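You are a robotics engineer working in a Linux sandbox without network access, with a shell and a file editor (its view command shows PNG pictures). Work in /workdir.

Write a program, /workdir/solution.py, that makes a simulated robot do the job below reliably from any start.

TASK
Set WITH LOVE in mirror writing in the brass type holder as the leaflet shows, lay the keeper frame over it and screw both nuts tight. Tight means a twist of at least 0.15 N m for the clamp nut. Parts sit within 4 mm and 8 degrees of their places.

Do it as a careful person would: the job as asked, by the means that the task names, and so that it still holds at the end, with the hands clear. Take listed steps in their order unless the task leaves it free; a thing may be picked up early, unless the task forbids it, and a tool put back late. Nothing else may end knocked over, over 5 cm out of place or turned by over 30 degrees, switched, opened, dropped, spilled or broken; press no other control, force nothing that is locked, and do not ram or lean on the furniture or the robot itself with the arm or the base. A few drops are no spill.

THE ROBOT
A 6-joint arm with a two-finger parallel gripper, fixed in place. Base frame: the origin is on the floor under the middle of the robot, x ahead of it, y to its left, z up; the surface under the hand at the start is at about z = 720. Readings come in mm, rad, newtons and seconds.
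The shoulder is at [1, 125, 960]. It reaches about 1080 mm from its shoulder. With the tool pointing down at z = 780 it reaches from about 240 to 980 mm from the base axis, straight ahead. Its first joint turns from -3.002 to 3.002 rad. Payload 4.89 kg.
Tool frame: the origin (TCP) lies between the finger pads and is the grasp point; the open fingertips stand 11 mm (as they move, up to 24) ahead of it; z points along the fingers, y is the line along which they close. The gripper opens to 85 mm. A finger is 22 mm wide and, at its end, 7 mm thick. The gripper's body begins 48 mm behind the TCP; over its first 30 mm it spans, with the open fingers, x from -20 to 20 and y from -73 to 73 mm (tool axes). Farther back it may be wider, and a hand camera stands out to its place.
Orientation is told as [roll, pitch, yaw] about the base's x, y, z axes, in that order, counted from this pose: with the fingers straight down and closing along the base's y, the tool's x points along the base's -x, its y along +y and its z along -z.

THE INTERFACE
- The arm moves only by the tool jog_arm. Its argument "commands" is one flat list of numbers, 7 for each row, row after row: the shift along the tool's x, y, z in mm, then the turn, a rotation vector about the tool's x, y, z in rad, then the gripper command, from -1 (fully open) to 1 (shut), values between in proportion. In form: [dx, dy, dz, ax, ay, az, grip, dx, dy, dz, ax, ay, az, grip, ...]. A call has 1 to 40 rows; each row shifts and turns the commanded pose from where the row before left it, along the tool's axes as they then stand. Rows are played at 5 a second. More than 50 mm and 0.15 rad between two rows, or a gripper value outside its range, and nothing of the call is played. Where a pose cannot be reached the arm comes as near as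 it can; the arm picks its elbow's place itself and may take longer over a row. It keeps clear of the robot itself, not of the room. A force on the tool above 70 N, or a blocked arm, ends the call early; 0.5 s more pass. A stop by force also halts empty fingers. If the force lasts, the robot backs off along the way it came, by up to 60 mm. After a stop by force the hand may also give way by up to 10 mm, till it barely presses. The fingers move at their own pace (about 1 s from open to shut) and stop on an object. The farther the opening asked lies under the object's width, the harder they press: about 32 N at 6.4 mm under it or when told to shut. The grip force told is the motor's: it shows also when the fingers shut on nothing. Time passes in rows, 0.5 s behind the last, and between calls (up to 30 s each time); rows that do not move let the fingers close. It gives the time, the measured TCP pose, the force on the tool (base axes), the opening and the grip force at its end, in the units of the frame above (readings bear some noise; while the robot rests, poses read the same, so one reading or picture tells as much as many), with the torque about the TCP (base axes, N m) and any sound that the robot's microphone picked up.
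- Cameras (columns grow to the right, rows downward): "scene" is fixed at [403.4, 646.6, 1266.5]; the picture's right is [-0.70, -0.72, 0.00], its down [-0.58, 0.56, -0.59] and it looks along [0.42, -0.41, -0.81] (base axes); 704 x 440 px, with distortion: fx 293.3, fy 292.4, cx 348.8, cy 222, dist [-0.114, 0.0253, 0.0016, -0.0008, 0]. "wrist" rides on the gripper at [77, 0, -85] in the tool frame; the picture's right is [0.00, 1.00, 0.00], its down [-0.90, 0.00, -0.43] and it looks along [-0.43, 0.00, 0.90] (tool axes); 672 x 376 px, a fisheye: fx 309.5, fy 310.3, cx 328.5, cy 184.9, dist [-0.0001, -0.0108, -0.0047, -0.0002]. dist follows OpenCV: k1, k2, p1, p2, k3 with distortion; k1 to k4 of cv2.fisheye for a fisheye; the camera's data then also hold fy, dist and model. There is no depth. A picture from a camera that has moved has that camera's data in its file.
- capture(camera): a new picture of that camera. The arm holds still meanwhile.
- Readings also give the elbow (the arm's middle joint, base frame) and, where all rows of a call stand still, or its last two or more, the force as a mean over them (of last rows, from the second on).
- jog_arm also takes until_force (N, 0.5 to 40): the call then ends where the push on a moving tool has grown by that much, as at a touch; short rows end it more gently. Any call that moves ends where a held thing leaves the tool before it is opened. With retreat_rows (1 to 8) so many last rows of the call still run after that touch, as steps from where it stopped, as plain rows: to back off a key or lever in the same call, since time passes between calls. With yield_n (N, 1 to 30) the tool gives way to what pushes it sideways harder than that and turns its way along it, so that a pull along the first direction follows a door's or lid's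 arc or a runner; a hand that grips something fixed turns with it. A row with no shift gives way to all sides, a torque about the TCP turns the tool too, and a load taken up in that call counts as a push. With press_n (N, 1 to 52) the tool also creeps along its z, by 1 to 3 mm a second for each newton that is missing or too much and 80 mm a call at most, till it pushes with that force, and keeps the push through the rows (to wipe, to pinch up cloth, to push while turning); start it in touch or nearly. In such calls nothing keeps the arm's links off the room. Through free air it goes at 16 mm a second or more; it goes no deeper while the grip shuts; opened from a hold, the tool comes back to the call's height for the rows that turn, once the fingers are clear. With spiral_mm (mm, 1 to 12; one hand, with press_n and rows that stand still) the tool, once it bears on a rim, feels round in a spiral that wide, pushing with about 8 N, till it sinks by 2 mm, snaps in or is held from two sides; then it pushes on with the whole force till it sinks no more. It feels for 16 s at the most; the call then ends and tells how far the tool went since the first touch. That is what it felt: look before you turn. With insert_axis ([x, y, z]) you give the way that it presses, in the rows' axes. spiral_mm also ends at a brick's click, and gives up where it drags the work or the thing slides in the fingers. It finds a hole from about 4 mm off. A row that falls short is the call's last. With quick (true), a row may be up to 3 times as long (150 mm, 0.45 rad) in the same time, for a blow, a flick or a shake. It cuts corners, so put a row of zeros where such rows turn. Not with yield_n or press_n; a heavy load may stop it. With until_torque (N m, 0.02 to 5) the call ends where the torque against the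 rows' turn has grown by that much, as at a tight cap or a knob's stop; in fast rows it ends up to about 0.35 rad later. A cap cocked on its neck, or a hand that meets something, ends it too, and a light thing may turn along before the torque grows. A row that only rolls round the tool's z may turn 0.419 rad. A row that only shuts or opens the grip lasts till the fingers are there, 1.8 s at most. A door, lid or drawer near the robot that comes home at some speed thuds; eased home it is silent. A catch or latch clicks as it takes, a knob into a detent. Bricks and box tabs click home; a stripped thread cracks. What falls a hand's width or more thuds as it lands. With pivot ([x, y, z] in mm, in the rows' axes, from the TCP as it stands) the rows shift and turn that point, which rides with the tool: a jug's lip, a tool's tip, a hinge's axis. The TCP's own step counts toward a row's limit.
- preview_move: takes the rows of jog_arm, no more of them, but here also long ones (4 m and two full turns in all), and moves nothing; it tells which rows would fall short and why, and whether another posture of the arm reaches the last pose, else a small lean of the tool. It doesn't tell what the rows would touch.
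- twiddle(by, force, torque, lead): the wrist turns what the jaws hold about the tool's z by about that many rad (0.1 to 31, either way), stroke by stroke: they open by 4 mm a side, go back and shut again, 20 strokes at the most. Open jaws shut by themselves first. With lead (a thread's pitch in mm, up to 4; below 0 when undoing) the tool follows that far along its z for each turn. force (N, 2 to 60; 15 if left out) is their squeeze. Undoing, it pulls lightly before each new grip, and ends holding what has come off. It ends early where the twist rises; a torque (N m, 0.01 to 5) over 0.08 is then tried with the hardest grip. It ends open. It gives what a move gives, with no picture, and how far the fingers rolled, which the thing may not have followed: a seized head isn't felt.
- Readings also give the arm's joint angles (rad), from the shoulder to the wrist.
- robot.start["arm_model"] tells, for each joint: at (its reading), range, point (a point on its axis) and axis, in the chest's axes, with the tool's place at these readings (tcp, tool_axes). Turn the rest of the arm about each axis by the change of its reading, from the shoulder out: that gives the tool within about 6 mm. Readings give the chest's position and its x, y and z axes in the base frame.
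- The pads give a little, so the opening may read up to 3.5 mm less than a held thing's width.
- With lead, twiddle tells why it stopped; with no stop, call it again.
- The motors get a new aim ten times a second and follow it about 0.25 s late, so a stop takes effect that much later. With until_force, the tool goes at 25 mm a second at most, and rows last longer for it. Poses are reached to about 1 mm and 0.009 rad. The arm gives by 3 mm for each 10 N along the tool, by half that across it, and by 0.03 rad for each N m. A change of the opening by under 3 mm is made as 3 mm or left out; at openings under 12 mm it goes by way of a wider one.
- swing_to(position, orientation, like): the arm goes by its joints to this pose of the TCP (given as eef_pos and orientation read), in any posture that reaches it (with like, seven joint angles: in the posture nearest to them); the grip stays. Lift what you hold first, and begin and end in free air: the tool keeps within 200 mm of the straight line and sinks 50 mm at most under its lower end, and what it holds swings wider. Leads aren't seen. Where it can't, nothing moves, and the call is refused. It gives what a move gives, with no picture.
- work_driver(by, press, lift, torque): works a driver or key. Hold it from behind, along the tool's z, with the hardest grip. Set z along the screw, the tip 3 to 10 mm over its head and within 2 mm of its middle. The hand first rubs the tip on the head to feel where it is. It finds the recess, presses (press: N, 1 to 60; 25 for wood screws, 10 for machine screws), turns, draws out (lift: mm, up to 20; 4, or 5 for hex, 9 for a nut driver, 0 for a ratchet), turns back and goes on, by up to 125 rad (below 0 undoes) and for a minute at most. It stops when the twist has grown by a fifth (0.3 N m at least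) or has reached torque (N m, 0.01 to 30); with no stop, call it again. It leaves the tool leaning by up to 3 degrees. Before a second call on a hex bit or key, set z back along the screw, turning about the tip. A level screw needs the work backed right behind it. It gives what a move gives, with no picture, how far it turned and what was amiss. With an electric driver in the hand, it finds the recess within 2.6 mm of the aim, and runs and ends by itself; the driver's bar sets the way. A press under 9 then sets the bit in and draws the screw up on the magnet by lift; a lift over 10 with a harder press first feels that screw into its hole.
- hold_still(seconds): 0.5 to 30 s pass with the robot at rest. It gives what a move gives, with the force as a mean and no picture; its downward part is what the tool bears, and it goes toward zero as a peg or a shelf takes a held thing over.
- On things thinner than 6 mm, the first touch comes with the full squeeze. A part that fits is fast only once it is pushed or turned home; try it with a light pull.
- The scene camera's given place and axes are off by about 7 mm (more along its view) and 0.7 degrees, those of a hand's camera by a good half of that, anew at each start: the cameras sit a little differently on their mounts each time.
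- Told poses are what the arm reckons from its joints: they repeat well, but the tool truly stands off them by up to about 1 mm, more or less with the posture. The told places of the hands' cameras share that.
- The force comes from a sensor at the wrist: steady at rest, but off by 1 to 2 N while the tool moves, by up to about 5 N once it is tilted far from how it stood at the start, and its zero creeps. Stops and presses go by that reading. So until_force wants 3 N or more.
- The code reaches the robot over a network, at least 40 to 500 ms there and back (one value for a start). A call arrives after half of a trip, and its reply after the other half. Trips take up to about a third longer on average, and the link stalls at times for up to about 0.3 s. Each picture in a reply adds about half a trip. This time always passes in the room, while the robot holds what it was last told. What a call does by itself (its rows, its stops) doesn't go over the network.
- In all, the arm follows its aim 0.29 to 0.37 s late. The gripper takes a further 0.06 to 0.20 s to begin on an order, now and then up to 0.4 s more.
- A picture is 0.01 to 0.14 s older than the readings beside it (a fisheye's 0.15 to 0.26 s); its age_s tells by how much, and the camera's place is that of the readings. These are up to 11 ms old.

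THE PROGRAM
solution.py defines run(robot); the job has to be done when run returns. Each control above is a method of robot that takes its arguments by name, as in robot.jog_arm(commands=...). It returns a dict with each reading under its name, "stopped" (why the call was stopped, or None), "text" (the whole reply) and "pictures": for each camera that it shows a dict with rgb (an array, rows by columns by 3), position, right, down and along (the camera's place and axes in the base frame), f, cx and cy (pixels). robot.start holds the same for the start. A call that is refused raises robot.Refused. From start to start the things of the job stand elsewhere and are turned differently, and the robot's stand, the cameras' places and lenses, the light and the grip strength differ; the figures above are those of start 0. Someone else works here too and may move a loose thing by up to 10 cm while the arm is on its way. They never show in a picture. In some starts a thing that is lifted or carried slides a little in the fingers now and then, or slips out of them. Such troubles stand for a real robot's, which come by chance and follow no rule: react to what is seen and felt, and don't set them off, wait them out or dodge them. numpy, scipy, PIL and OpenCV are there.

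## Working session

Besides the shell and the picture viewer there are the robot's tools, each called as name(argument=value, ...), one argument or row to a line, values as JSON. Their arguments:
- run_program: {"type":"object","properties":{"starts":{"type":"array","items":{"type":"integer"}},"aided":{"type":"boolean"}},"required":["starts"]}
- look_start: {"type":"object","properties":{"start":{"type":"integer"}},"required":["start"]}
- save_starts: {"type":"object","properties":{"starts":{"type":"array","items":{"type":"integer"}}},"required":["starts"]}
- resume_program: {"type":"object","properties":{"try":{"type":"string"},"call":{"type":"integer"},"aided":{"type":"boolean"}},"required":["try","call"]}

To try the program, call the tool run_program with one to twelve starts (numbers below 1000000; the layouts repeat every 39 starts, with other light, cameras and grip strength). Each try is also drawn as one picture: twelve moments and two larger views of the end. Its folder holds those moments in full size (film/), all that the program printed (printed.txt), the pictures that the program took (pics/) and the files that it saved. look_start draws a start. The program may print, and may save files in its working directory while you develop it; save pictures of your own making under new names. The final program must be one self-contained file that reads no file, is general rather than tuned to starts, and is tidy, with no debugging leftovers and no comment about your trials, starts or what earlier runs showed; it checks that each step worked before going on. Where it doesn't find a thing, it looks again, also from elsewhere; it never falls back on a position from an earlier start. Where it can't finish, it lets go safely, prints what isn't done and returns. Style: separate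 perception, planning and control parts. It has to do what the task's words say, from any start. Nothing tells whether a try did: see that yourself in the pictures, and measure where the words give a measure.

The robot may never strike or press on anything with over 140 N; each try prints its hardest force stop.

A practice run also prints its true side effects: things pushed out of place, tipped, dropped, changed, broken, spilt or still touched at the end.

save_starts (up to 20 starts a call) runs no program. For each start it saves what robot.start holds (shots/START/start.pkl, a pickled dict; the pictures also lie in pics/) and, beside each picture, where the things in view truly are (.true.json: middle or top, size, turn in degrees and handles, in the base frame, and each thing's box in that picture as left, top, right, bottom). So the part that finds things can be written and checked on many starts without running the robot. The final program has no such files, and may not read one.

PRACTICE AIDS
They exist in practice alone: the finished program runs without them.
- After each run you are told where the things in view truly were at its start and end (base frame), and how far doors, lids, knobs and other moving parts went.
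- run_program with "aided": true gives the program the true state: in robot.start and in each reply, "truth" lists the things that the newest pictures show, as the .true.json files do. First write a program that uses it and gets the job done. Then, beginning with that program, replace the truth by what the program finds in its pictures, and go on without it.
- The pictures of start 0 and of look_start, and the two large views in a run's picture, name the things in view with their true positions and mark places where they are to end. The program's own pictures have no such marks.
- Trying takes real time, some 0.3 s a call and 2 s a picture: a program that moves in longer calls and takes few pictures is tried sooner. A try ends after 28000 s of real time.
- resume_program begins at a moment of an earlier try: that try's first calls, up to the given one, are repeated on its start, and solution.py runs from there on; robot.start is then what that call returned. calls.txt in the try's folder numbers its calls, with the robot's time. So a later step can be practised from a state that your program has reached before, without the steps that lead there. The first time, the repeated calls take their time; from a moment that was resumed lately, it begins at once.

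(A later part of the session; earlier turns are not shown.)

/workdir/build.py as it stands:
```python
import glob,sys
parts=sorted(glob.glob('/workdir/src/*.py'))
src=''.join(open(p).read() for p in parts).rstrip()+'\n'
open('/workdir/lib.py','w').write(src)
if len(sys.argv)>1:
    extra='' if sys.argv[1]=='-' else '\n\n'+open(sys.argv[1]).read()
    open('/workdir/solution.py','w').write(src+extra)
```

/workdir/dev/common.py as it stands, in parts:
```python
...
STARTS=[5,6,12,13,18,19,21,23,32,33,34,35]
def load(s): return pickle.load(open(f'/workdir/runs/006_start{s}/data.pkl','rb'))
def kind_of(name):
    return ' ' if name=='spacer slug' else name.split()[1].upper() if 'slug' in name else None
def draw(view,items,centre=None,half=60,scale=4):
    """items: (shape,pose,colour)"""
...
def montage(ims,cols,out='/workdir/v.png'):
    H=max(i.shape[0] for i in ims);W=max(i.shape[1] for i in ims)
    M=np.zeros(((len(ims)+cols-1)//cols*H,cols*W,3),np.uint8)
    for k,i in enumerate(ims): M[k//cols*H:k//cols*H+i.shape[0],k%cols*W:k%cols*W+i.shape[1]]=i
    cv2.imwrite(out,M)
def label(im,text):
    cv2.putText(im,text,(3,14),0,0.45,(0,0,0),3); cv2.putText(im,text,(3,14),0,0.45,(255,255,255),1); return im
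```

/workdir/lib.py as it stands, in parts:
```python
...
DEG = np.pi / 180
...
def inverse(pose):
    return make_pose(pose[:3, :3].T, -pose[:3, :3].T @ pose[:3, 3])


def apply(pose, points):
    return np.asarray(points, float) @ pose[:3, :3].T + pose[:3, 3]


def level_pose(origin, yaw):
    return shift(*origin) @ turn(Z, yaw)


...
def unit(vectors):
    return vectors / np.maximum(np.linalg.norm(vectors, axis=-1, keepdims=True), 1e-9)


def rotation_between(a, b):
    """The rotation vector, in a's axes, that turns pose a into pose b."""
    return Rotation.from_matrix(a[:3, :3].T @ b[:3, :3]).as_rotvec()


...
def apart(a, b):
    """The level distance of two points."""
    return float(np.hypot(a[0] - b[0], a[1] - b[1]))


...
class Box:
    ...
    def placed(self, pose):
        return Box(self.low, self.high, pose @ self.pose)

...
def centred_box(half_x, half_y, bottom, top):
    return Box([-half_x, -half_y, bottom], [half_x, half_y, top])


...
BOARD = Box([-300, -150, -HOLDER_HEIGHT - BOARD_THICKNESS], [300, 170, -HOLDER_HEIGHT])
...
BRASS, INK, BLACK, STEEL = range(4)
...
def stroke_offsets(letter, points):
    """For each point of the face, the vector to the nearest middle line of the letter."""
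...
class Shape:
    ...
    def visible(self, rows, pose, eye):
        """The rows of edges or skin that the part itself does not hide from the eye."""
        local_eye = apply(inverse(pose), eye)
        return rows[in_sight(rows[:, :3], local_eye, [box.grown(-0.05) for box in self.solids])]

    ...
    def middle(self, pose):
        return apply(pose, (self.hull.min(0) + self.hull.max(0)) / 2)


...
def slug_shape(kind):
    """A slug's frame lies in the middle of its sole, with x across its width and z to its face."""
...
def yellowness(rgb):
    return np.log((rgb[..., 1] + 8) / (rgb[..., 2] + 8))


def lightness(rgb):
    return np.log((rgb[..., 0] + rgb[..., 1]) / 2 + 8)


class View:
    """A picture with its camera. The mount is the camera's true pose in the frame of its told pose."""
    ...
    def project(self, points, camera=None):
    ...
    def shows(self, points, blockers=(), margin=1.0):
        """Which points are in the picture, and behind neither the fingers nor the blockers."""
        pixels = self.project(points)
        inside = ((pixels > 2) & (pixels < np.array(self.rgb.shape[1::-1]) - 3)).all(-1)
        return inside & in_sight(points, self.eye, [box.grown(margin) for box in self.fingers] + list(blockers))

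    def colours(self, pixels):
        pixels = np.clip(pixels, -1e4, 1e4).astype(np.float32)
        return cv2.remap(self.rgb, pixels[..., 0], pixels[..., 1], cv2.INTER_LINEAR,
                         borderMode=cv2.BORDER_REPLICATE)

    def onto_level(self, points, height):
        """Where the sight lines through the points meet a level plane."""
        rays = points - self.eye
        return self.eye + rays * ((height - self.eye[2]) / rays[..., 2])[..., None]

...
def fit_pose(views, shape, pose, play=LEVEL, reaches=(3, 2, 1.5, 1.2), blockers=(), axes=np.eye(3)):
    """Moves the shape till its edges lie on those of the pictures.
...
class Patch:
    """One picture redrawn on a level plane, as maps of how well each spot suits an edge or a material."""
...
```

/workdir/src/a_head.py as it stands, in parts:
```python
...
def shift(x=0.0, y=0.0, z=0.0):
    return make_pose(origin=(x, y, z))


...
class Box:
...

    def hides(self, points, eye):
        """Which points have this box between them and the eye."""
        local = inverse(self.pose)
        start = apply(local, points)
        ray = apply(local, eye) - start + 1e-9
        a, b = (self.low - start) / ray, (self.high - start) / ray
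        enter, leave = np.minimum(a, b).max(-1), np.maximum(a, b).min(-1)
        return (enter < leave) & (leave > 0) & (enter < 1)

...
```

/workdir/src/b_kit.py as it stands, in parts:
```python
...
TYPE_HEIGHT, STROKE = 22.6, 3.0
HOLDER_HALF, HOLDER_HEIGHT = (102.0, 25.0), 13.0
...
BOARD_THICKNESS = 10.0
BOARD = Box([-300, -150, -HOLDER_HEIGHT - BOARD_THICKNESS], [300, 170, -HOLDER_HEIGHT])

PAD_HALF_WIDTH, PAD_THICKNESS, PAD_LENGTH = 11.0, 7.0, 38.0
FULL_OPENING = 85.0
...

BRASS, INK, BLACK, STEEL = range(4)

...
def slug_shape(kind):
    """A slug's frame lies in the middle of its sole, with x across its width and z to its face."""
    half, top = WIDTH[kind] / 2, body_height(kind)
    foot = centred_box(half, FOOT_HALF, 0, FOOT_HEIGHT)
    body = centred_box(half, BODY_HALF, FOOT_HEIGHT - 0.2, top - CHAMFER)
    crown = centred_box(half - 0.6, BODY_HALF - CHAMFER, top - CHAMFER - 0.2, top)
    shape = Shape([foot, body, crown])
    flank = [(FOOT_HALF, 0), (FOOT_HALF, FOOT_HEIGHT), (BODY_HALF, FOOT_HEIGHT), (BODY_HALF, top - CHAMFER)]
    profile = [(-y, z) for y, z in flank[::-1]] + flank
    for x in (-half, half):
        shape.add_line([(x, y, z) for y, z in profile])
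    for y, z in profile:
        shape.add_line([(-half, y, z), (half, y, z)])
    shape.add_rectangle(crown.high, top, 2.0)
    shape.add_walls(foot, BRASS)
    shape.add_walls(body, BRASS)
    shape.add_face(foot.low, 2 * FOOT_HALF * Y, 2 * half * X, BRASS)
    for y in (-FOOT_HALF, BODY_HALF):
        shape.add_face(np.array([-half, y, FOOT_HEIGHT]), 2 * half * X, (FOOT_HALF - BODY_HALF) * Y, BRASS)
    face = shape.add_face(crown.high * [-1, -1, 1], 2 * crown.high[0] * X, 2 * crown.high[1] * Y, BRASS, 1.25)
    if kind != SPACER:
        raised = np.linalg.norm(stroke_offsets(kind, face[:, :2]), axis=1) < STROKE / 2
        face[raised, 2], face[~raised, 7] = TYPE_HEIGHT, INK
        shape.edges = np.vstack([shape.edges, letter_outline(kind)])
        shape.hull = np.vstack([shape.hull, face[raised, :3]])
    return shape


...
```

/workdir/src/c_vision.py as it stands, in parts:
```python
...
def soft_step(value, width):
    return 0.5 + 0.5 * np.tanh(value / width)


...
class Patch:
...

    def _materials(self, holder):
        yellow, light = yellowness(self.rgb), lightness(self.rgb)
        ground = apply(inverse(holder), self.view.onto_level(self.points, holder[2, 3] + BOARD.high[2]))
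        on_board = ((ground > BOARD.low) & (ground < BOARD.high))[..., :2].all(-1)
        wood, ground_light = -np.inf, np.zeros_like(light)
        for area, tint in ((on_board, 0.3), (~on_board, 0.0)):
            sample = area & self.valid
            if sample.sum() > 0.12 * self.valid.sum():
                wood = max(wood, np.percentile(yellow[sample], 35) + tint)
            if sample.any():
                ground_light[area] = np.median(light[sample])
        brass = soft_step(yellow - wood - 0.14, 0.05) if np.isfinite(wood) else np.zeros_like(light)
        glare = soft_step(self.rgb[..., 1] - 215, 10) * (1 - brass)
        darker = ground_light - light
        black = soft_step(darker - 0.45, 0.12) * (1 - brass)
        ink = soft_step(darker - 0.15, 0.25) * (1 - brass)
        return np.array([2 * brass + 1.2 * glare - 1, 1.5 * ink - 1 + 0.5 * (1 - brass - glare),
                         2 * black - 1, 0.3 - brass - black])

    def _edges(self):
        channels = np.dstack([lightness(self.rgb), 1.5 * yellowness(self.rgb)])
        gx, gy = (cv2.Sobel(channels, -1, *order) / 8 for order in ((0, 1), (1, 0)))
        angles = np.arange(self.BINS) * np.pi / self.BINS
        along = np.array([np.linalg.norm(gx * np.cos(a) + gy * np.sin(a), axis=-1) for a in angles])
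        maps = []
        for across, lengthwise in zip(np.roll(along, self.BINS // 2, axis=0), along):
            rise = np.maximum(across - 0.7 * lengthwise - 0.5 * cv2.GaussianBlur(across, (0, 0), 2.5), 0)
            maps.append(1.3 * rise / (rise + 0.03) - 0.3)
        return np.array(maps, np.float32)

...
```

View /workdir/v.png

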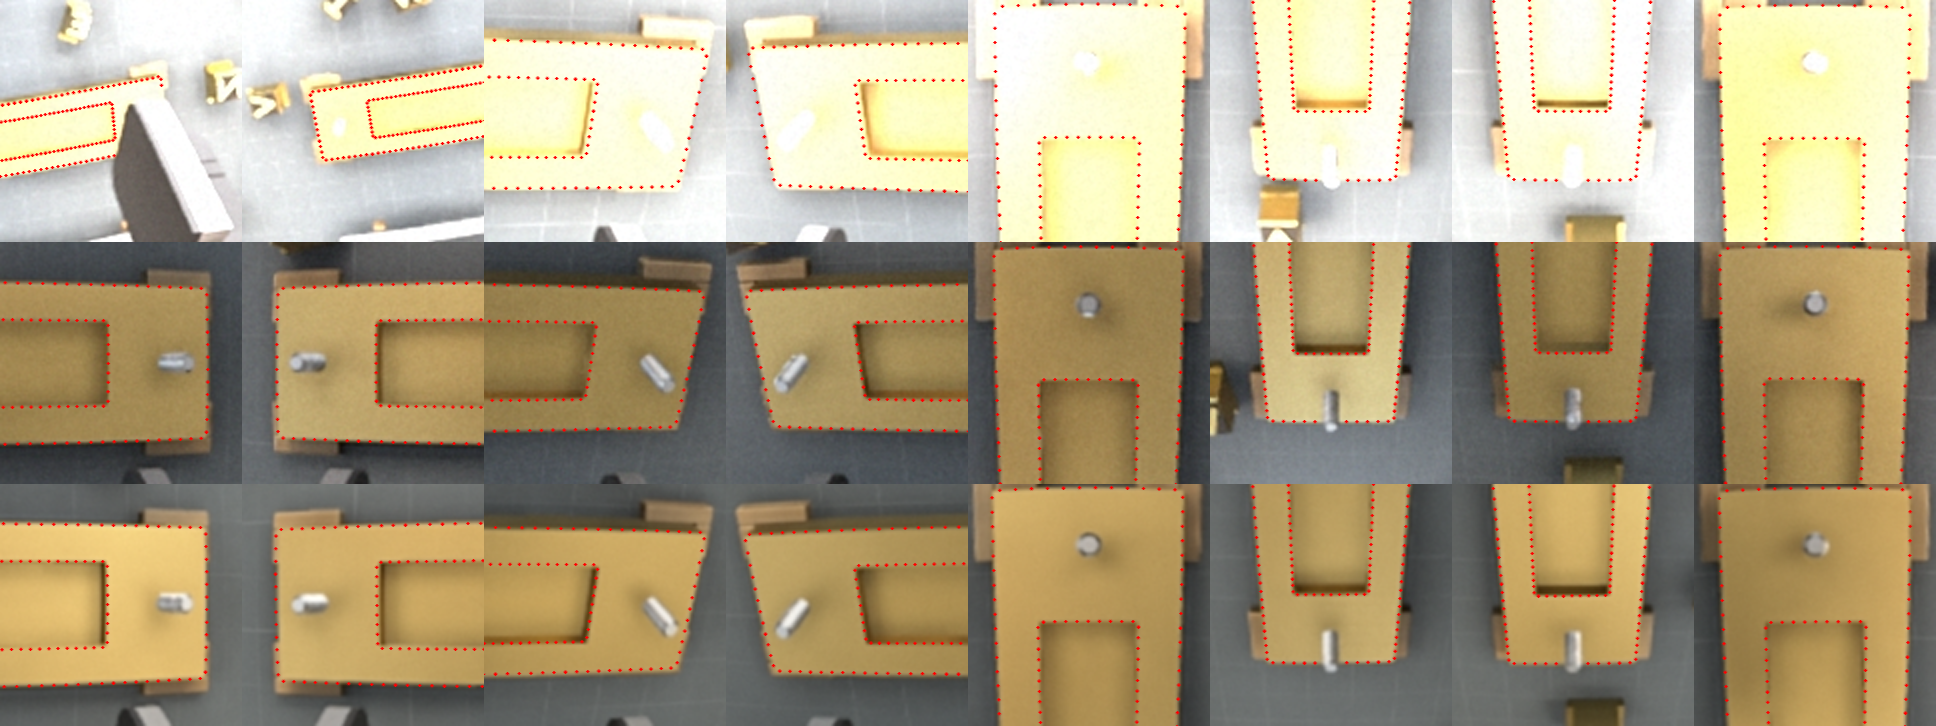

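```bash
cd /workdir && cat >> src/d_find.py <<'EOF'


def brass_spots(view, holder, blockers, reach=230):
    """The middles of the slug-sized brass blobs that one picture shows round its own middle."""
    centre = view.onto_level(view.eye + view.camera[:3, 2], holder[2, 3] - 6)
    patch = Patch(view, centre, reach, holder, blockers, step=1.5)
    brass = ((patch.materials[BRASS] > 0.45) & patch.valid).astype(np.uint8)
    brass = cv2.morphologyEx(brass, cv2.MORPH_OPEN, np.ones((2, 2)))
    count, labels = cv2.connectedComponents(cv2.morphologyEx(brass, cv2.MORPH_CLOSE, np.ones((5, 5))))
    spots = []
    for index in range(1, count):
        points = patch.points[labels == index]
        if 50 < len(points) * patch.step ** 2 and np.ptp(points, axis=0).max() < 75:
            spots.append((points.min(0) + points.max(0)) / 2)
    return spots, patch
EOF
cat > dev/c_spots.py <<'EOF'
from common import *
cal=pickle.load(open('dev/cal.pkl','rb'))
ims=[]
for s in STARTS:
    d=load(s); m,h=cal[s]
    for k,e in enumerate(d[5:10]):
        v=View(e['pic'],m,85); t=time.time()
        bl=[centred_box(104,27,-13,2).placed(h)]
        spots,P=brass_spots(v,h,bl)
        tr={n:np.array(t_['centre']) for n,t_ in e['truth'].items() if 'slug' in n}
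        false=[apply(inverse(h),p).round() for p in spots if min(apart(p,c) for c in tr.values())>15]
        miss=[(n,apply(inverse(h),c).round()) for n,c in tr.items() if v.shows(c[None],bl,8)[0] and np.abs(c-P.centre).max()<215 and min([apart(p,c) for p in spots]+[99])>15]
        if false or miss: print(s,k,'false',false,'miss',miss)
        if s in(5,18,32) :
            im=np.clip(P.rgb[...,::-1],0,255).astype(np.uint8).copy(); im[~P.valid]//=3
            mk=(P.materials[0]>0.45)&P.valid; im[mk]=(0,0,255)
            for p in spots: cv2.circle(im,tuple(int(x) for x in((p-P.centre)[1::-1]/1.5+P.middle)),14,(0,255,0),1)
            ims.append(im)
print(time.time()-t)
montage(ims,5)
EOF
python3 build.py && python3 dev/c_spots.py
```

```text
5 0 false [] miss [('letter k slug', array([-200.,  -76.,   -2.]))]
5 1 false [] miss [('letter w slug', array([ 29., -81.,  -2.])), ('letter h slug', array([-291.,  -13.,   -2.])), ('letter l slug', array([ -72., -148.,   -2.])), ('letter o slug', array([-156., -136.,   -2.])), ('letter e slug', array([-47., -71.,  -2.])), ('letter k slug', array([-200.,  -76.,   -2.]))]
5 2 false [] miss [('letter w slug', array([ 29., -81.,  -2.])), ('letter t slug', array([ 73., -81.,  -2.])), ('spacer slug', array([206., -83.,  -5.])), ('letter o slug', array([-156., -136.,   -2.])), ('letter e slug', array([-47., -71.,  -2.])), ('letter k slug', array([-200.,  -76.,   -2.]))]
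5 3 false [] miss [('letter w slug', array([ 29., -81.,  -2.])), ('letter t slug', array([ 73., -81.,  -2.])), ('spacer slug', array([206., -83.,  -5.])), ('letter v slug', array([133., -21.,  -2.])), ('letter e slug', array([-47., -71.,  -2.]))]
5 4 false [] miss [('letter w slug', array([ 29., -81.,  -2.])), ('spacer slug', array([206., -83.,  -5.]))]
6 0 false [] miss [('letter l slug', array([-200.,  -23.,   -2.])), ('letter k slug', array([-200.,  -75.,   -2.]))]
6 1 false [array([-302.,  -47.,   -6.])] miss [('letter t slug', array([-167., -126.,   -2.])), ('letter h slug', array([-319.,  -44.,  -12.])), ('letter k slug', array([-200.,  -75.,   -2.]))]
6 2 false [array([297., -62.,  -6.])] miss [('letter i slug', array([  34., -121.,   -2.])), ('letter o slug', array([-56., -53.,  -2.])), ('letter k slug', array([-200.,  -75.,   -2.]))]
6 4 false [] miss [('letter v slug', array([ 203., -115.,   -2.]))]
12 0 false [array([ -50., -155.,   -6.])] miss [('letter o slug', array([-279., -132.,   -2.])), ('letter k slug', array([-201.,  -75.,   -2.]))]
12 1 false [] miss [('letter i slug', array([ -25., -170.,  -19.])), ('letter l slug', array([-159., -126.,   -2.])), ('letter k slug', array([-201.,  -75.,   -2.]))]
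12 2 false [] miss [('letter i slug', array([ -25., -170.,  -19.])), ('letter h slug', array([-81., -73.,  -2.])), ('letter v slug', array([  23., -145.,   -2.])), ('letter k slug', array([-201.,  -75.,   -2.]))]
12 3 false [] miss [('letter w slug', array([ 94., -52.,  -2.])), ('letter i slug', array([ -25., -170.,  -19.])), ('letter t slug', array([ 106., -135.,   -2.])), ('letter h slug', array([-81., -73.,  -2.]))]
12 4 false [array([  38., -142.,   -6.])] miss [('letter e slug', array([ 237., -114.,   -2.]))]
13 1 false [] miss [('letter k slug', array([-200.,  -75.,   -2.]))]
13 2 false [array([-296.,  -23.,   -6.]), array([ 203., -157.,   -6.])] miss [('letter o slug', array([ -8., -89.,  -2.])), ('letter k slug', array([-200.,  -75.,   -2.]))]
13 3 false [] miss [('letter w slug', array([ 116., -136.,   -2.]))]
13 4 false [array([  61., -164.,   -6.])] miss [('letter e slug', array([ 221., -164.,  -12.]))]
18 0 false [] miss [('letter k slug', array([-199.,  -76.,   -2.]))]
18 1 false [] miss [('letter l slug', array([-79., -85.,  -2.])), ('letter k slug', array([-199.,  -76.,   -2.]))]
18 2 false [array([-300.,  -69.,   -6.])] miss [('letter t slug', array([-21., -87.,  -2.])), ('letter l slug', array([-79., -85.,  -2.]))]
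18 3 false [array([  -0., -159.,   -6.])] miss [('letter w slug', array([ -11., -171.,  -12.])), ('letter i slug', array([105., -85.,  -2.])), ('spacer slug', array([ 186., -130.,   -5.]))]
18 4 false [] miss [('spacer slug', array([ 186., -130.,   -5.])), ('letter e slug', array([290., -57.,  -2.]))]
19 0 false [] miss [('letter k slug', array([-200.,  -74.,   -2.]))]
19 1 false [] miss [('letter h slug', array([-54., -99.,  -2.])), ('letter k slug', array([-200.,  -74.,   -2.]))]
19 2 false [] miss [('letter i slug', array([100., -70.,  -2.])), ('letter h slug', array([-54., -99.,  -2.])), ('letter l slug', array([-33., -57.,  -2.])), ('letter k slug', array([-200.,  -74.,   -2.]))]
19 3 false [array([ -73., -159.,   -6.])] miss [('letter i slug', array([100., -70.,  -2.])), ('letter v slug', array([ 184., -101.,   -2.]))]
21 0 false [] miss [('letter t slug', array([-249.,  -72.,   -2.])), ('letter k slug', array([-199.,  -76.,   -2.]))]
21 1 false [] miss [('letter i slug', array([-113., -124.,   -2.])), ('letter t slug', array([-249.,  -72.,   -2.])), ('letter k slug', array([-199.,  -76.,   -2.]))]
21 2 false [] miss [('letter i slug', array([-113., -124.,   -2.])), ('letter l slug', array([-71., -77.,  -2.])), ('letter o slug', array([  -5., -131.,   -2.])), ('letter k slug', array([-199.,  -76.,   -2.]))]
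21 4 false [] miss [('spacer slug', array([ 144., -126.,   -5.]))]
23 0 false [] miss [('letter t slug', array([-241., -173.,  -16.])), ('letter k slug', array([-200.,  -76.,   -2.]))]
23 1 false [array([-230., -159.,   -6.])] miss [('letter t slug', array([-241., -173.,  -16.])), ('letter k slug', array([-200.,  -76.,   -2.]))]
23 2 false [] miss [('letter w slug', array([ -18., -112.,   -2.])), ('letter i slug', array([-22., -59.,  -2.])), ('letter k slug', array([-200.,  -76.,   -2.]))]
23 3 false [] miss [('spacer slug', array([219., -52.,  -5.])), ('letter v slug', array([ 127., -128.,   -2.]))]
32 0 false [] miss [('letter k slug', array([-199.,  -76.,   -2.]))]
32 1 false [array([ -32., -167.,   -6.])] miss [('letter t slug', array([ -18., -174.,  -12.])), ('letter o slug', array([-141., -178.,  -14.])), ('letter e slug', array([ -54., -131.,   -2.])), ('letter k slug', array([-199.,  -76.,   -2.]))]
32 2 false [array([-302.,  -39.,   -6.]), array([-129., -165.,   -6.]), array([ 173., -163.,   -6.])] miss [('letter l slug', array([-59., -69.,  -2.])), ('letter o slug', array([-141., -178.,  -14.])), ('letter e slug', array([ -54., -131.,   -2.]))]
32 3 false [array([305., -82.,  -6.])] miss [('letter i slug', array([ 127., -164.,  -12.])), ('spacer slug', array([  68., -167.,  -20.])), ('letter v slug', array([323., -82., -15.]))]
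33 0 false [] miss [('letter t slug', array([-231., -128.,   -2.])), ('letter o slug', array([-283.,  -59.,   -2.])), ('letter k slug', array([-201.,  -73.,   -2.]))]
33 1 false [array([  67., -156.,   -6.])] miss [('letter w slug', array([-109.,  -57.,   -2.])), ('letter l slug', array([-49., -80.,  -2.])), ('letter k slug', array([-201.,  -73.,   -2.]))]
33 2 false [array([  70., -153.,   -6.])] miss [('spacer slug', array([  80., -166.,  -15.])), ('letter l slug', array([-49., -80.,  -2.])), ('letter v slug', array([ 51., -67.,  -2.])), ('letter k slug', array([-201.,  -73.,   -2.]))]
33 3 false [] miss [('letter i slug', array([ 118., -163.,  -19.])), ('letter l slug', array([-49., -80.,  -2.]))]
33 4 false [] miss [('letter i slug', array([ 118., -163.,  -19.]))]
34 0 false [] miss [('letter k slug', array([-200.,  -75.,   -2.]))]
34 1 false [array([-154., -151.,   -6.])] miss [('letter h slug', array([-76., -63.,  -2.])), ('letter l slug', array([-29., -71.,  -2.])), ('letter o slug', array([-157., -167.,  -14.])), ('letter k slug', array([-200.,  -75.,   -2.]))]
34 2 false [array([-141., -159.,   -6.]), array([ 156., -153.,   -6.])] miss [('letter i slug', array([ 171., -159.,  -12.])), ('letter h slug', array([-76., -63.,  -2.])), ('letter l slug', array([-29., -71.,  -2.])), ('letter o slug', array([-157., -167.,  -14.])), ('letter e slug', array([ -44., -124.,   -2.]))]
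34 3 false [array([ 121., -162.,   -6.])] miss [('spacer slug', array([  61., -131.,   -5.])), ('letter v slug', array([ 110., -173.,  -12.]))]
34 4 false [array([ 126., -164.,   -6.])] miss [('letter v slug', array([ 110., -173.,  -12.]))]
35 0 false [] miss [('letter k slug', array([-200.,  -77.,   -2.]))]
35 1 false [] miss [('letter t slug', array([-220., -174.,  -16.])), ('letter k slug', array([-200.,  -77.,   -2.]))]
35 2 false [array([-204., -160.,   -6.])] miss [('letter i slug', array([ -15., -143.,   -2.])), ('spacer slug', array([ 86., -70.,  -5.]))]
35 3 false [] miss [('letter w slug', array([ 130., -116.,   -2.]))]
35 4 false [] miss [('letter e slug', array([281., -66.,  -2.]))]
0.06321573257446289
```

View /workdir/v.png

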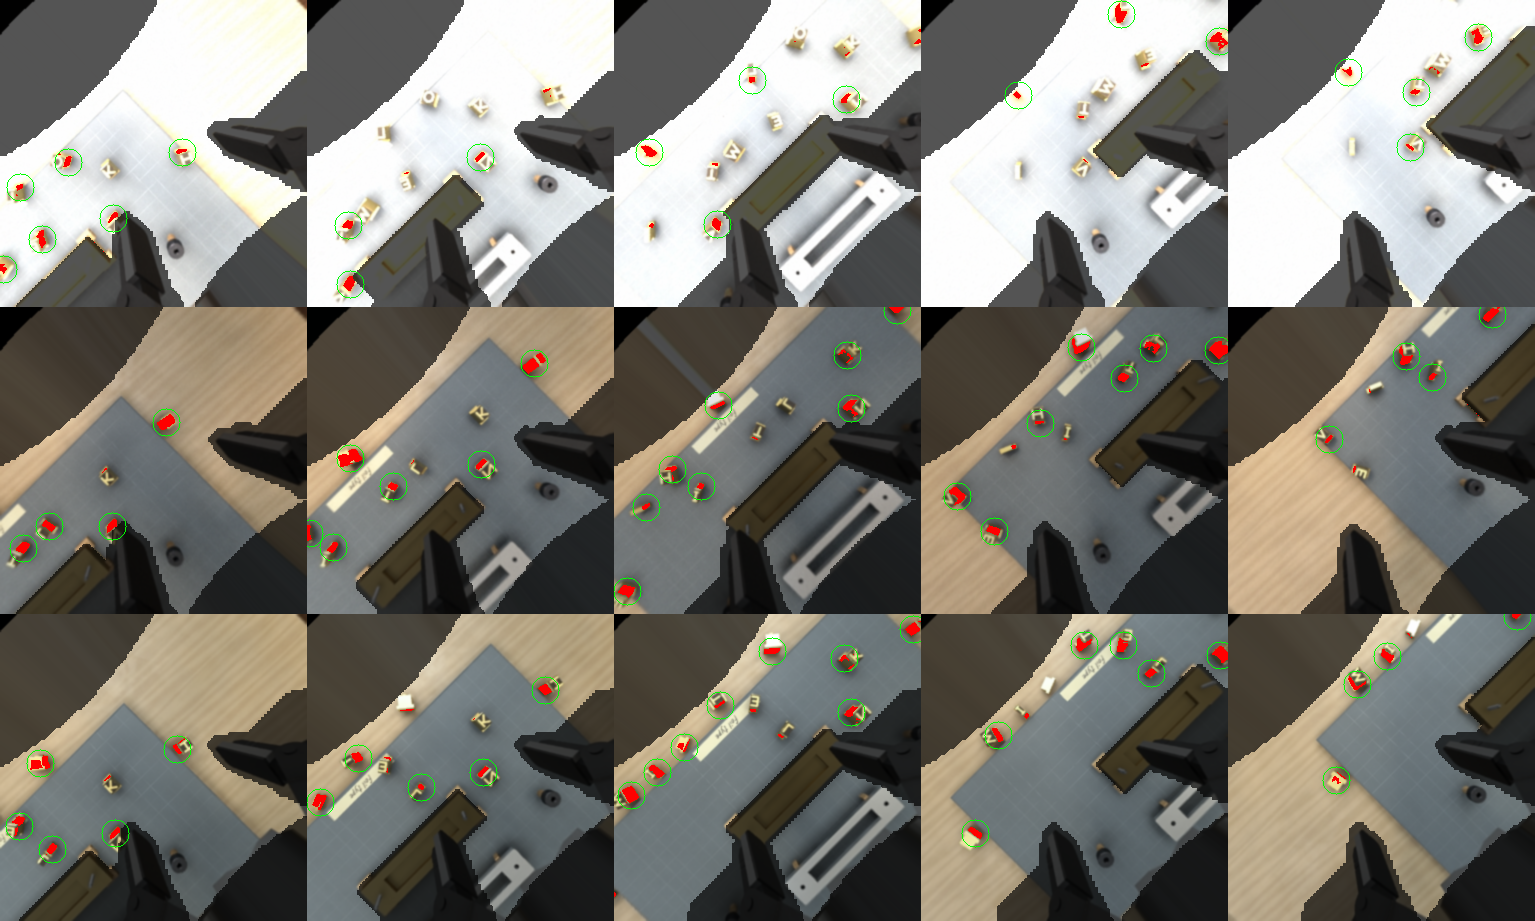

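```bash
cd /workdir && cat > dev/c_mat.py <<'EOF'
from common import *
cal=pickle.load(open('dev/cal.pkl','rb'))
rows=[];ims=[];res=[]
for s in STARTS:
    d=load(s); m,h=cal[s]
    for k,e in enumerate(d[2:]):
        v=View(e['pic'],m,85)
        for n,t in e['truth'].items():
            kd=kind_of(n)
            if not kd or t['tilt']: continue
            c=np.array(t['centre'],float); px=v.project(c[None])[0]
            if np.hypot(*(px-[328,185]))>190 or not v.shows(c[None],(),20)[0] or not 30<px[1]<340: continue
            sh=slug_shape(kd); p0=level_pose((*c[:2],t['foot_top_z'][0]),t['yaw']*DEG)
            p,sup=fit_pose([v],sh,p0)
            res.append((s,np.linalg.norm(v.eye-c),sup,*(p[:3,3]-p0[:3,3]),rotation_between(p0,p)[2]/DEG))
            if sup<0.5: continue
            if len(ims)<48 and np.random.rand()<0.12: ims.append(label(draw(v,[(sh,p,(0,0,255))],c,30,4),'%d %s %.2f'%(s,kd,sup)))
            sk=sh.visible(sh.skin,p,v.eye); P=apply(p,sk[:,:3]); N=sk[:,3:6]@p[:3,:3].T
            f=(N*unit(v.eye-P)).sum(1)>0.25
            col=v.colours(v.project(P)[None])[0]
            ang=np.linspace(0,6.28,40); ring=np.c_[c[0]+30*np.cos(ang),c[1]+30*np.sin(ang),np.full(40,p[2,3])]
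            q=apply(inverse(h),ring); onb=((q>BOARD.low)&(q<BOARD.high))[:,:2].all(1); board=t['foot_top_z'][0]>725
            g=np.median(v.colours(v.project(ring[onb==board])[None])[0],0)
            cls=np.where(sk[:,7]==INK,0,np.where(sk[:,2]>22,1,np.where(sk[:,5]>0.5,2,3)))
            if kd!=' ':
                dist=np.linalg.norm(stroke_offsets(kd,sk[:,:2]),axis=1)
                f&=~((cls==1)&(dist>0.9))&~((cls==0)&((dist<2.6)|(np.abs(sk[:,1])>8)))
            for c_ in range(4):
                ok=f&(cls==c_)
                if ok.sum()>2: rows.append((s,board,c_,np.median(yellowness(col[ok])-yellowness(g)),np.median(lightness(col[ok])-lightness(g))))
rows=np.array(rows);res=np.array(res)
for b in(1,0):
  for c,nm in enumerate(('ink','glyph','ledge','side')):
    r=rows[(rows[:,1]==b)&(rows[:,2]==c)&(rows[:,0]!=5)]
    print('board' if b else 'table',nm,len(r),'dy',np.percentile(r[:,3],[2,10,50,90,98]),'dl',np.percentile(r[:,4],[2,10,50,90,98]))
for c in range(4):
    r=rows[(rows[:,2]==c)&(rows[:,0]==5)]; print('S5',c,'dy',np.percentile(r[:,3],[2,10,50,90,98]),'dl',np.percentile(r[:,4],[2,10,50,90,98]))
print(len(res),'support',np.percentile(res[:,2],[2,10,50,90]),'std',res[res[:,0]!=5,3:].std(0),'mean',res[:,3:].mean(0))
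montage(ims,8)
EOF
python3 dev/c_mat.py
```

```text
board ink 195 dy [0.11 0.13 0.19 0.33 0.39] dl [-0.59 -0.5  -0.42 -0.12  0.26]
board glyph 195 dy [0.2  0.28 0.36 0.4  0.43] dl [0.52 0.6  0.72 0.81 0.85]
board ledge 239 dy [0.31 0.4  0.5  0.68 0.76] dl [-0.19 -0.    0.44  0.7   0.82]
board side 164 dy [0.31 0.35 0.47 0.65 0.71] dl [-0.65 -0.52 -0.21  0.31  0.52]
table ink 25 dy [-0.08 -0.06  0.06  0.14  0.16] dl [-1.23 -1.03 -0.76 -0.25  0.06]
table glyph 25 dy [0.03 0.08 0.12 0.17 0.18] dl [0.18 0.21 0.27 0.35 0.37]
table ledge 30 dy [0.04 0.2  0.34 0.53 0.64] dl [-0.74 -0.57 -0.17  0.19  0.29]
table side 20 dy [0.29 0.31 0.44 0.51 0.54] dl [-1.05 -0.82 -0.39 -0.2  -0.13]
S5 0 dy [0.09 0.11 0.15 0.21 0.23] dl [-0.51 -0.49 -0.4  -0.28 -0.14]
S5 1 dy [0.   0.01 0.03 0.05 0.07] dl [-0.01  0.    0.06  0.13  0.17]
S5 2 dy [0.01 0.08 0.43 0.58 0.64] dl [-0.28 -0.06  0.03  0.12  0.16]
S5 3 dy [0.27 0.28 0.37 0.51 0.54] dl [-0.51 -0.48 -0.25  0.06  0.12]
302 support [0.53 0.66 0.81 0.9 ] std [0.73 0.71 0.06 0.87] mean [-0.02 -0.15 -0.04 -0.17]
```

View /workdir/v.png

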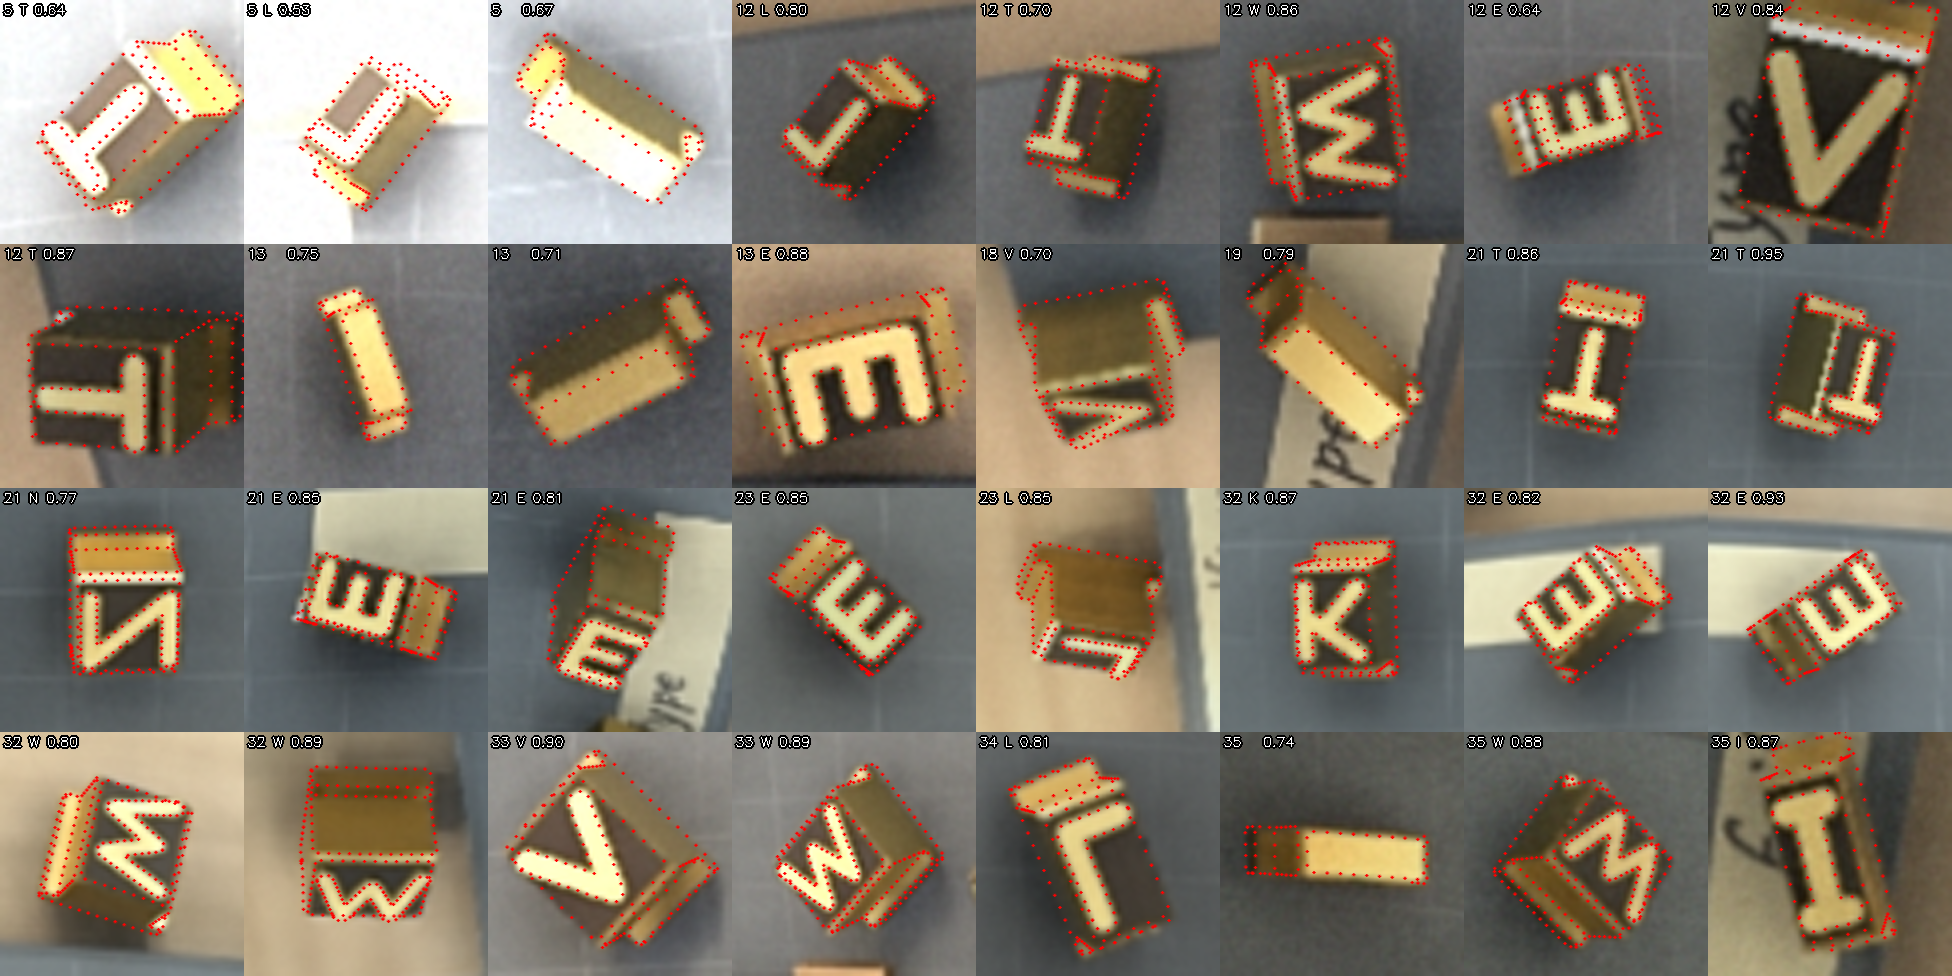

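```bash
cd /workdir && python3 - <<'EOF'
p='/workdir/src/b_kit.py'
s=open(p).read()
s=s.replace("BRASS, INK, BLACK, STEEL = range(4)","BRASS, RAISED, INK, BLACK, STEEL = range(5)")
s=s.replace("face[raised, 2], face[~raised, 7] = TYPE_HEIGHT, INK","face[raised, 2], face[:, 7] = TYPE_HEIGHT, np.where(raised, RAISED, INK)")
s=s.replace("""BOARD = Box([-300, -150, -HOLDER_HEIGHT - BOARD_THICKNESS], [300, 170, -HOLDER_HEIGHT])
""","""BOARD = Box([-300, -150, -HOLDER_HEIGHT - BOARD_THICKNESS], [300, 170, -HOLDER_HEIGHT])
LABEL = Box([-65, -145, -HOLDER_HEIGHT], [65, -127, -HOLDER_HEIGHT])
""")
open(p,'w').write(s)
p='/workdir/src/a_head.py'
s=open(p).read()
s=s.replace('''    def hides(self, points, eye):''','''    def under(self, points):
        """Which points lie over or under the box."""
        local = apply(inverse(self.pose), points)
        return ((local > self.low) & (local < self.high))[..., :2].all(-1)

    def hides(self, points, eye):''')
open(p,'w').write(s)
p='/workdir/src/c_vision.py'
s=open(p).read()
i=s.index("    def _materials"); j=s.index("    def _edges")
s=s[:i]+'''    def _against_ground(self, holder):
        """How much yellower and lighter each spot is than the board, label or table round it."""
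        level = self.view.onto_level(self.points, holder[2, 3] + BOARD.high[2])
        on_board, on_label = BOARD.placed(holder).under(level), LABEL.placed(holder).under(level)
        tones = np.dstack([yellowness(self.rgb), lightness(self.rgb)])
        grounds = np.zeros_like(tones)
        board = np.median(tones[on_board & self.valid], axis=0) if (on_board & self.valid).any() else tones.mean((0, 1))
        for area, usual in ((on_board & ~on_label, (0, 0)), (on_label, (0.25, 0.7)), (~on_board, (0.3, 0.45))):
            sample = area & self.valid
            enough = sample.sum() * self.step ** 2 > 900
            tone = np.median(tones[sample], axis=0) if enough else np.minimum(board + usual, lightness(np.full(3, 255.0)))
            evened = np.where(sample[..., None], tones - tone, 0)
            small = cv2.resize(evened, None, fx=self.step / 4, fy=self.step / 4, interpolation=cv2.INTER_AREA)
            local = cv2.medianBlur(np.clip(128 + 100 * small, 0, 255).astype(np.uint8)[..., [0, 1, 1]], 21)
            grounds[area] = (tone + (cv2.resize(local, area.shape)[..., :2] - 128.0) / 100)[area]
        return np.moveaxis(tones - grounds, -1, 0)

    def _materials(self, holder):
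        yellower, lighter = self._against_ground(holder)
        brass = np.maximum(soft_step(yellower - 0.2, 0.06), 0.75 * soft_step(lighter - 0.17, 0.06))
        black = soft_step(-lighter - 0.45, 0.12) * soft_step(0.2 - yellower, 0.06)
        steel = soft_step(lighter - 0.2, 0.1) * soft_step(0.2 - yellower, 0.06)
        light = lightness(self.rgb)
        relief = np.tanh((light - cv2.GaussianBlur(light, (0, 0), 3 / self.step)) / 0.15)
        return np.array([2 * brass - 1, 2 * relief, -1.5 * relief, 2 * black - 1, 2 * steel - 1])

'''+s[j:]
open(p,'w').write(s)
p='/workdir/src/d_find.py'
s=open(p).read()
i=s.index("def brass_spots")
s=s[:i]+'''def small_things(view, holder, blockers, reach=230):
    """The middles of the blobs of a slug's or nut's size that one picture shows round its own middle."""
    centre = view.onto_level(view.eye + view.camera[:3, 2], holder[2, 3] - 6)
    patch = Patch(view, centre, reach, holder, blockers, step=1.5)
    marked = ((np.maximum(patch.materials[BRASS], patch.materials[BLACK]) > 0.2) & patch.valid).astype(np.uint8)
    marked = cv2.morphologyEx(cv2.morphologyEx(marked, cv2.MORPH_CLOSE, np.ones((3, 3))), cv2.MORPH_OPEN, np.ones((4, 4)))
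    count, labels = cv2.connectedComponents(marked)
    spots = []
    for index in range(1, count):
        points = patch.points[labels == index]
        if 70 < len(points) * patch.step ** 2 and np.ptp(points, axis=0).max() < 75:
            spots.append(points.mean(0))
    return spots, patch, marked
'''
open(p,'w').write(s)
p='/workdir/dev/c_spots.py'
s=open(p).read()
s=s.replace("spots,P=brass_spots","spots,P,mk=small_things").replace("mk=(P.materials[0]>0.45)&P.valid; im[mk]","im[mk>0]")
s=s.replace("bl=[centred_box(104,27,-13,2).placed(h)]","bl=[centred_box(109,33,-13,2).placed(h),centred_box(108,28,-13,4).placed(h@shift(0,110))]")
s=s.replace("if min(apart(p,c) for c in tr.values())>15]","if min(apart(v.onto_level(c*1.,p[2]),p) for c in list(tr.values())+[apply(h,[x,70,5]) for x in(-190,190)])>15]").replace("min([apart(p,c) for p in spots]","min([apart(p,v.onto_level(c*1.,p[2])) for p in spots]")
open(p,'w').write(s)
EOF
python3 build.py && python3 dev/c_spots.py | sed 's/array//g; s/letter //g; s/ slug//g; s/   */ /g' | cut -c1-220
```

```text
5 0 false [([-583., -49., -6.]), ([ 15., -82., -6.])] miss []
5 1 false [] miss [('o', ([-156., -136., -2.])), ('k', ([-200., -76., -2.]))]
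5 2 false [] miss [('w', ([ 29., -81., -2.])), ('e', ([-47., -71., -2.]))]
5 3 false [] miss [('spacer', ([206., -83., -5.]))]
5 4 false [] miss [('spacer', ([206., -83., -5.]))]
6 0 false [([-579., -44., -6.]), ([-223., -165., -6.])] miss []
6 1 false [([ -78., -166., -6.])] miss []
6 4 false [([-46., -49., -6.])] miss []
12 0 false [([-580., -46., -6.]), ([ -47., -153., -6.])] miss []
12 1 false [([-167., -176., -6.]), ([121., 20., -6.])] miss []
12 3 false [([ 287., -136., -6.])] miss []
12 4 false [([ 36., -139., -6.]), ([ 288., -138., -6.])] miss []
13 0 false [([-581., -53., -6.])] miss []
13 1 false [([ 103., -128., -6.])] miss []
18 0 false [([-581., -46., -6.]), ([-215., -171., -6.]), ([-174., -176., -6.])] miss []
18 1 false [([ -91., -166., -6.]), ([ 105., -127., -6.])] miss []
18 2 false [([-298., -68., -6.])] miss []
18 3 false [([ 2., -154., -6.])] miss []
19 0 false [([-577., -45., -6.]), ([ -57., -139., -6.])] miss []
19 1 false [([ -74., -142., -6.])] miss [('t', ([ -95., -169., -12.]))]
19 2 false [([ 9., -155., -6.])] miss [('e', ([ 12., -172., -12.]))]
19 3 false [([ -73., -156., -6.]), ([ 285., -141., -6.])] miss []
19 4 false [([ 289., -138., -6.])] miss []
21 0 false [([-578., -48., -6.]), ([ -18., -124., -6.])] miss []
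21 4 false [([ 53., -143., -6.])] miss []
23 0 false [([-579., -51., -6.])] miss []
23 1 false [([ 114., -121., -6.])] miss []
23 2 false [([-217., -153., -6.])] miss []
23 3 false [([ -86., -151., -6.])] miss []
23 4 false [([ 39., -147., -6.]), ([ -6., -102., -6.])] miss []
32 0 false [([-580., -48., -6.]), ([-311., 149., -6.])] miss []
32 3 false [([ -11., -199., -6.])] miss [('i', ([ 127., -164., -12.]))]
32 4 false [([-45., -65., -6.]), ([310., 145., -6.])] miss []
33 0 false [([-579., -40., -6.]), ([ 41., -59., -6.])] miss [('t', ([-231., -128., -2.]))]
33 3 false [] miss [('w', ([-109., -57., -2.])), ('i', ([ 118., -163., -19.])), ('h', ([-154., -49., -2.]))]
33 4 false [] miss [('i', ([ 118., -163., -19.]))]
34 1 false [([ 89., -153., -6.])] miss []
35 0 false [([-580., -55., -6.]), ([ -29., -138., -6.])] miss []
35 1 false [([ 50., -135., -6.]), ([ 119., -111., -6.])] miss []
35 4 false [([ 48., -143., -6.])] miss []
0.09526848793029785
```

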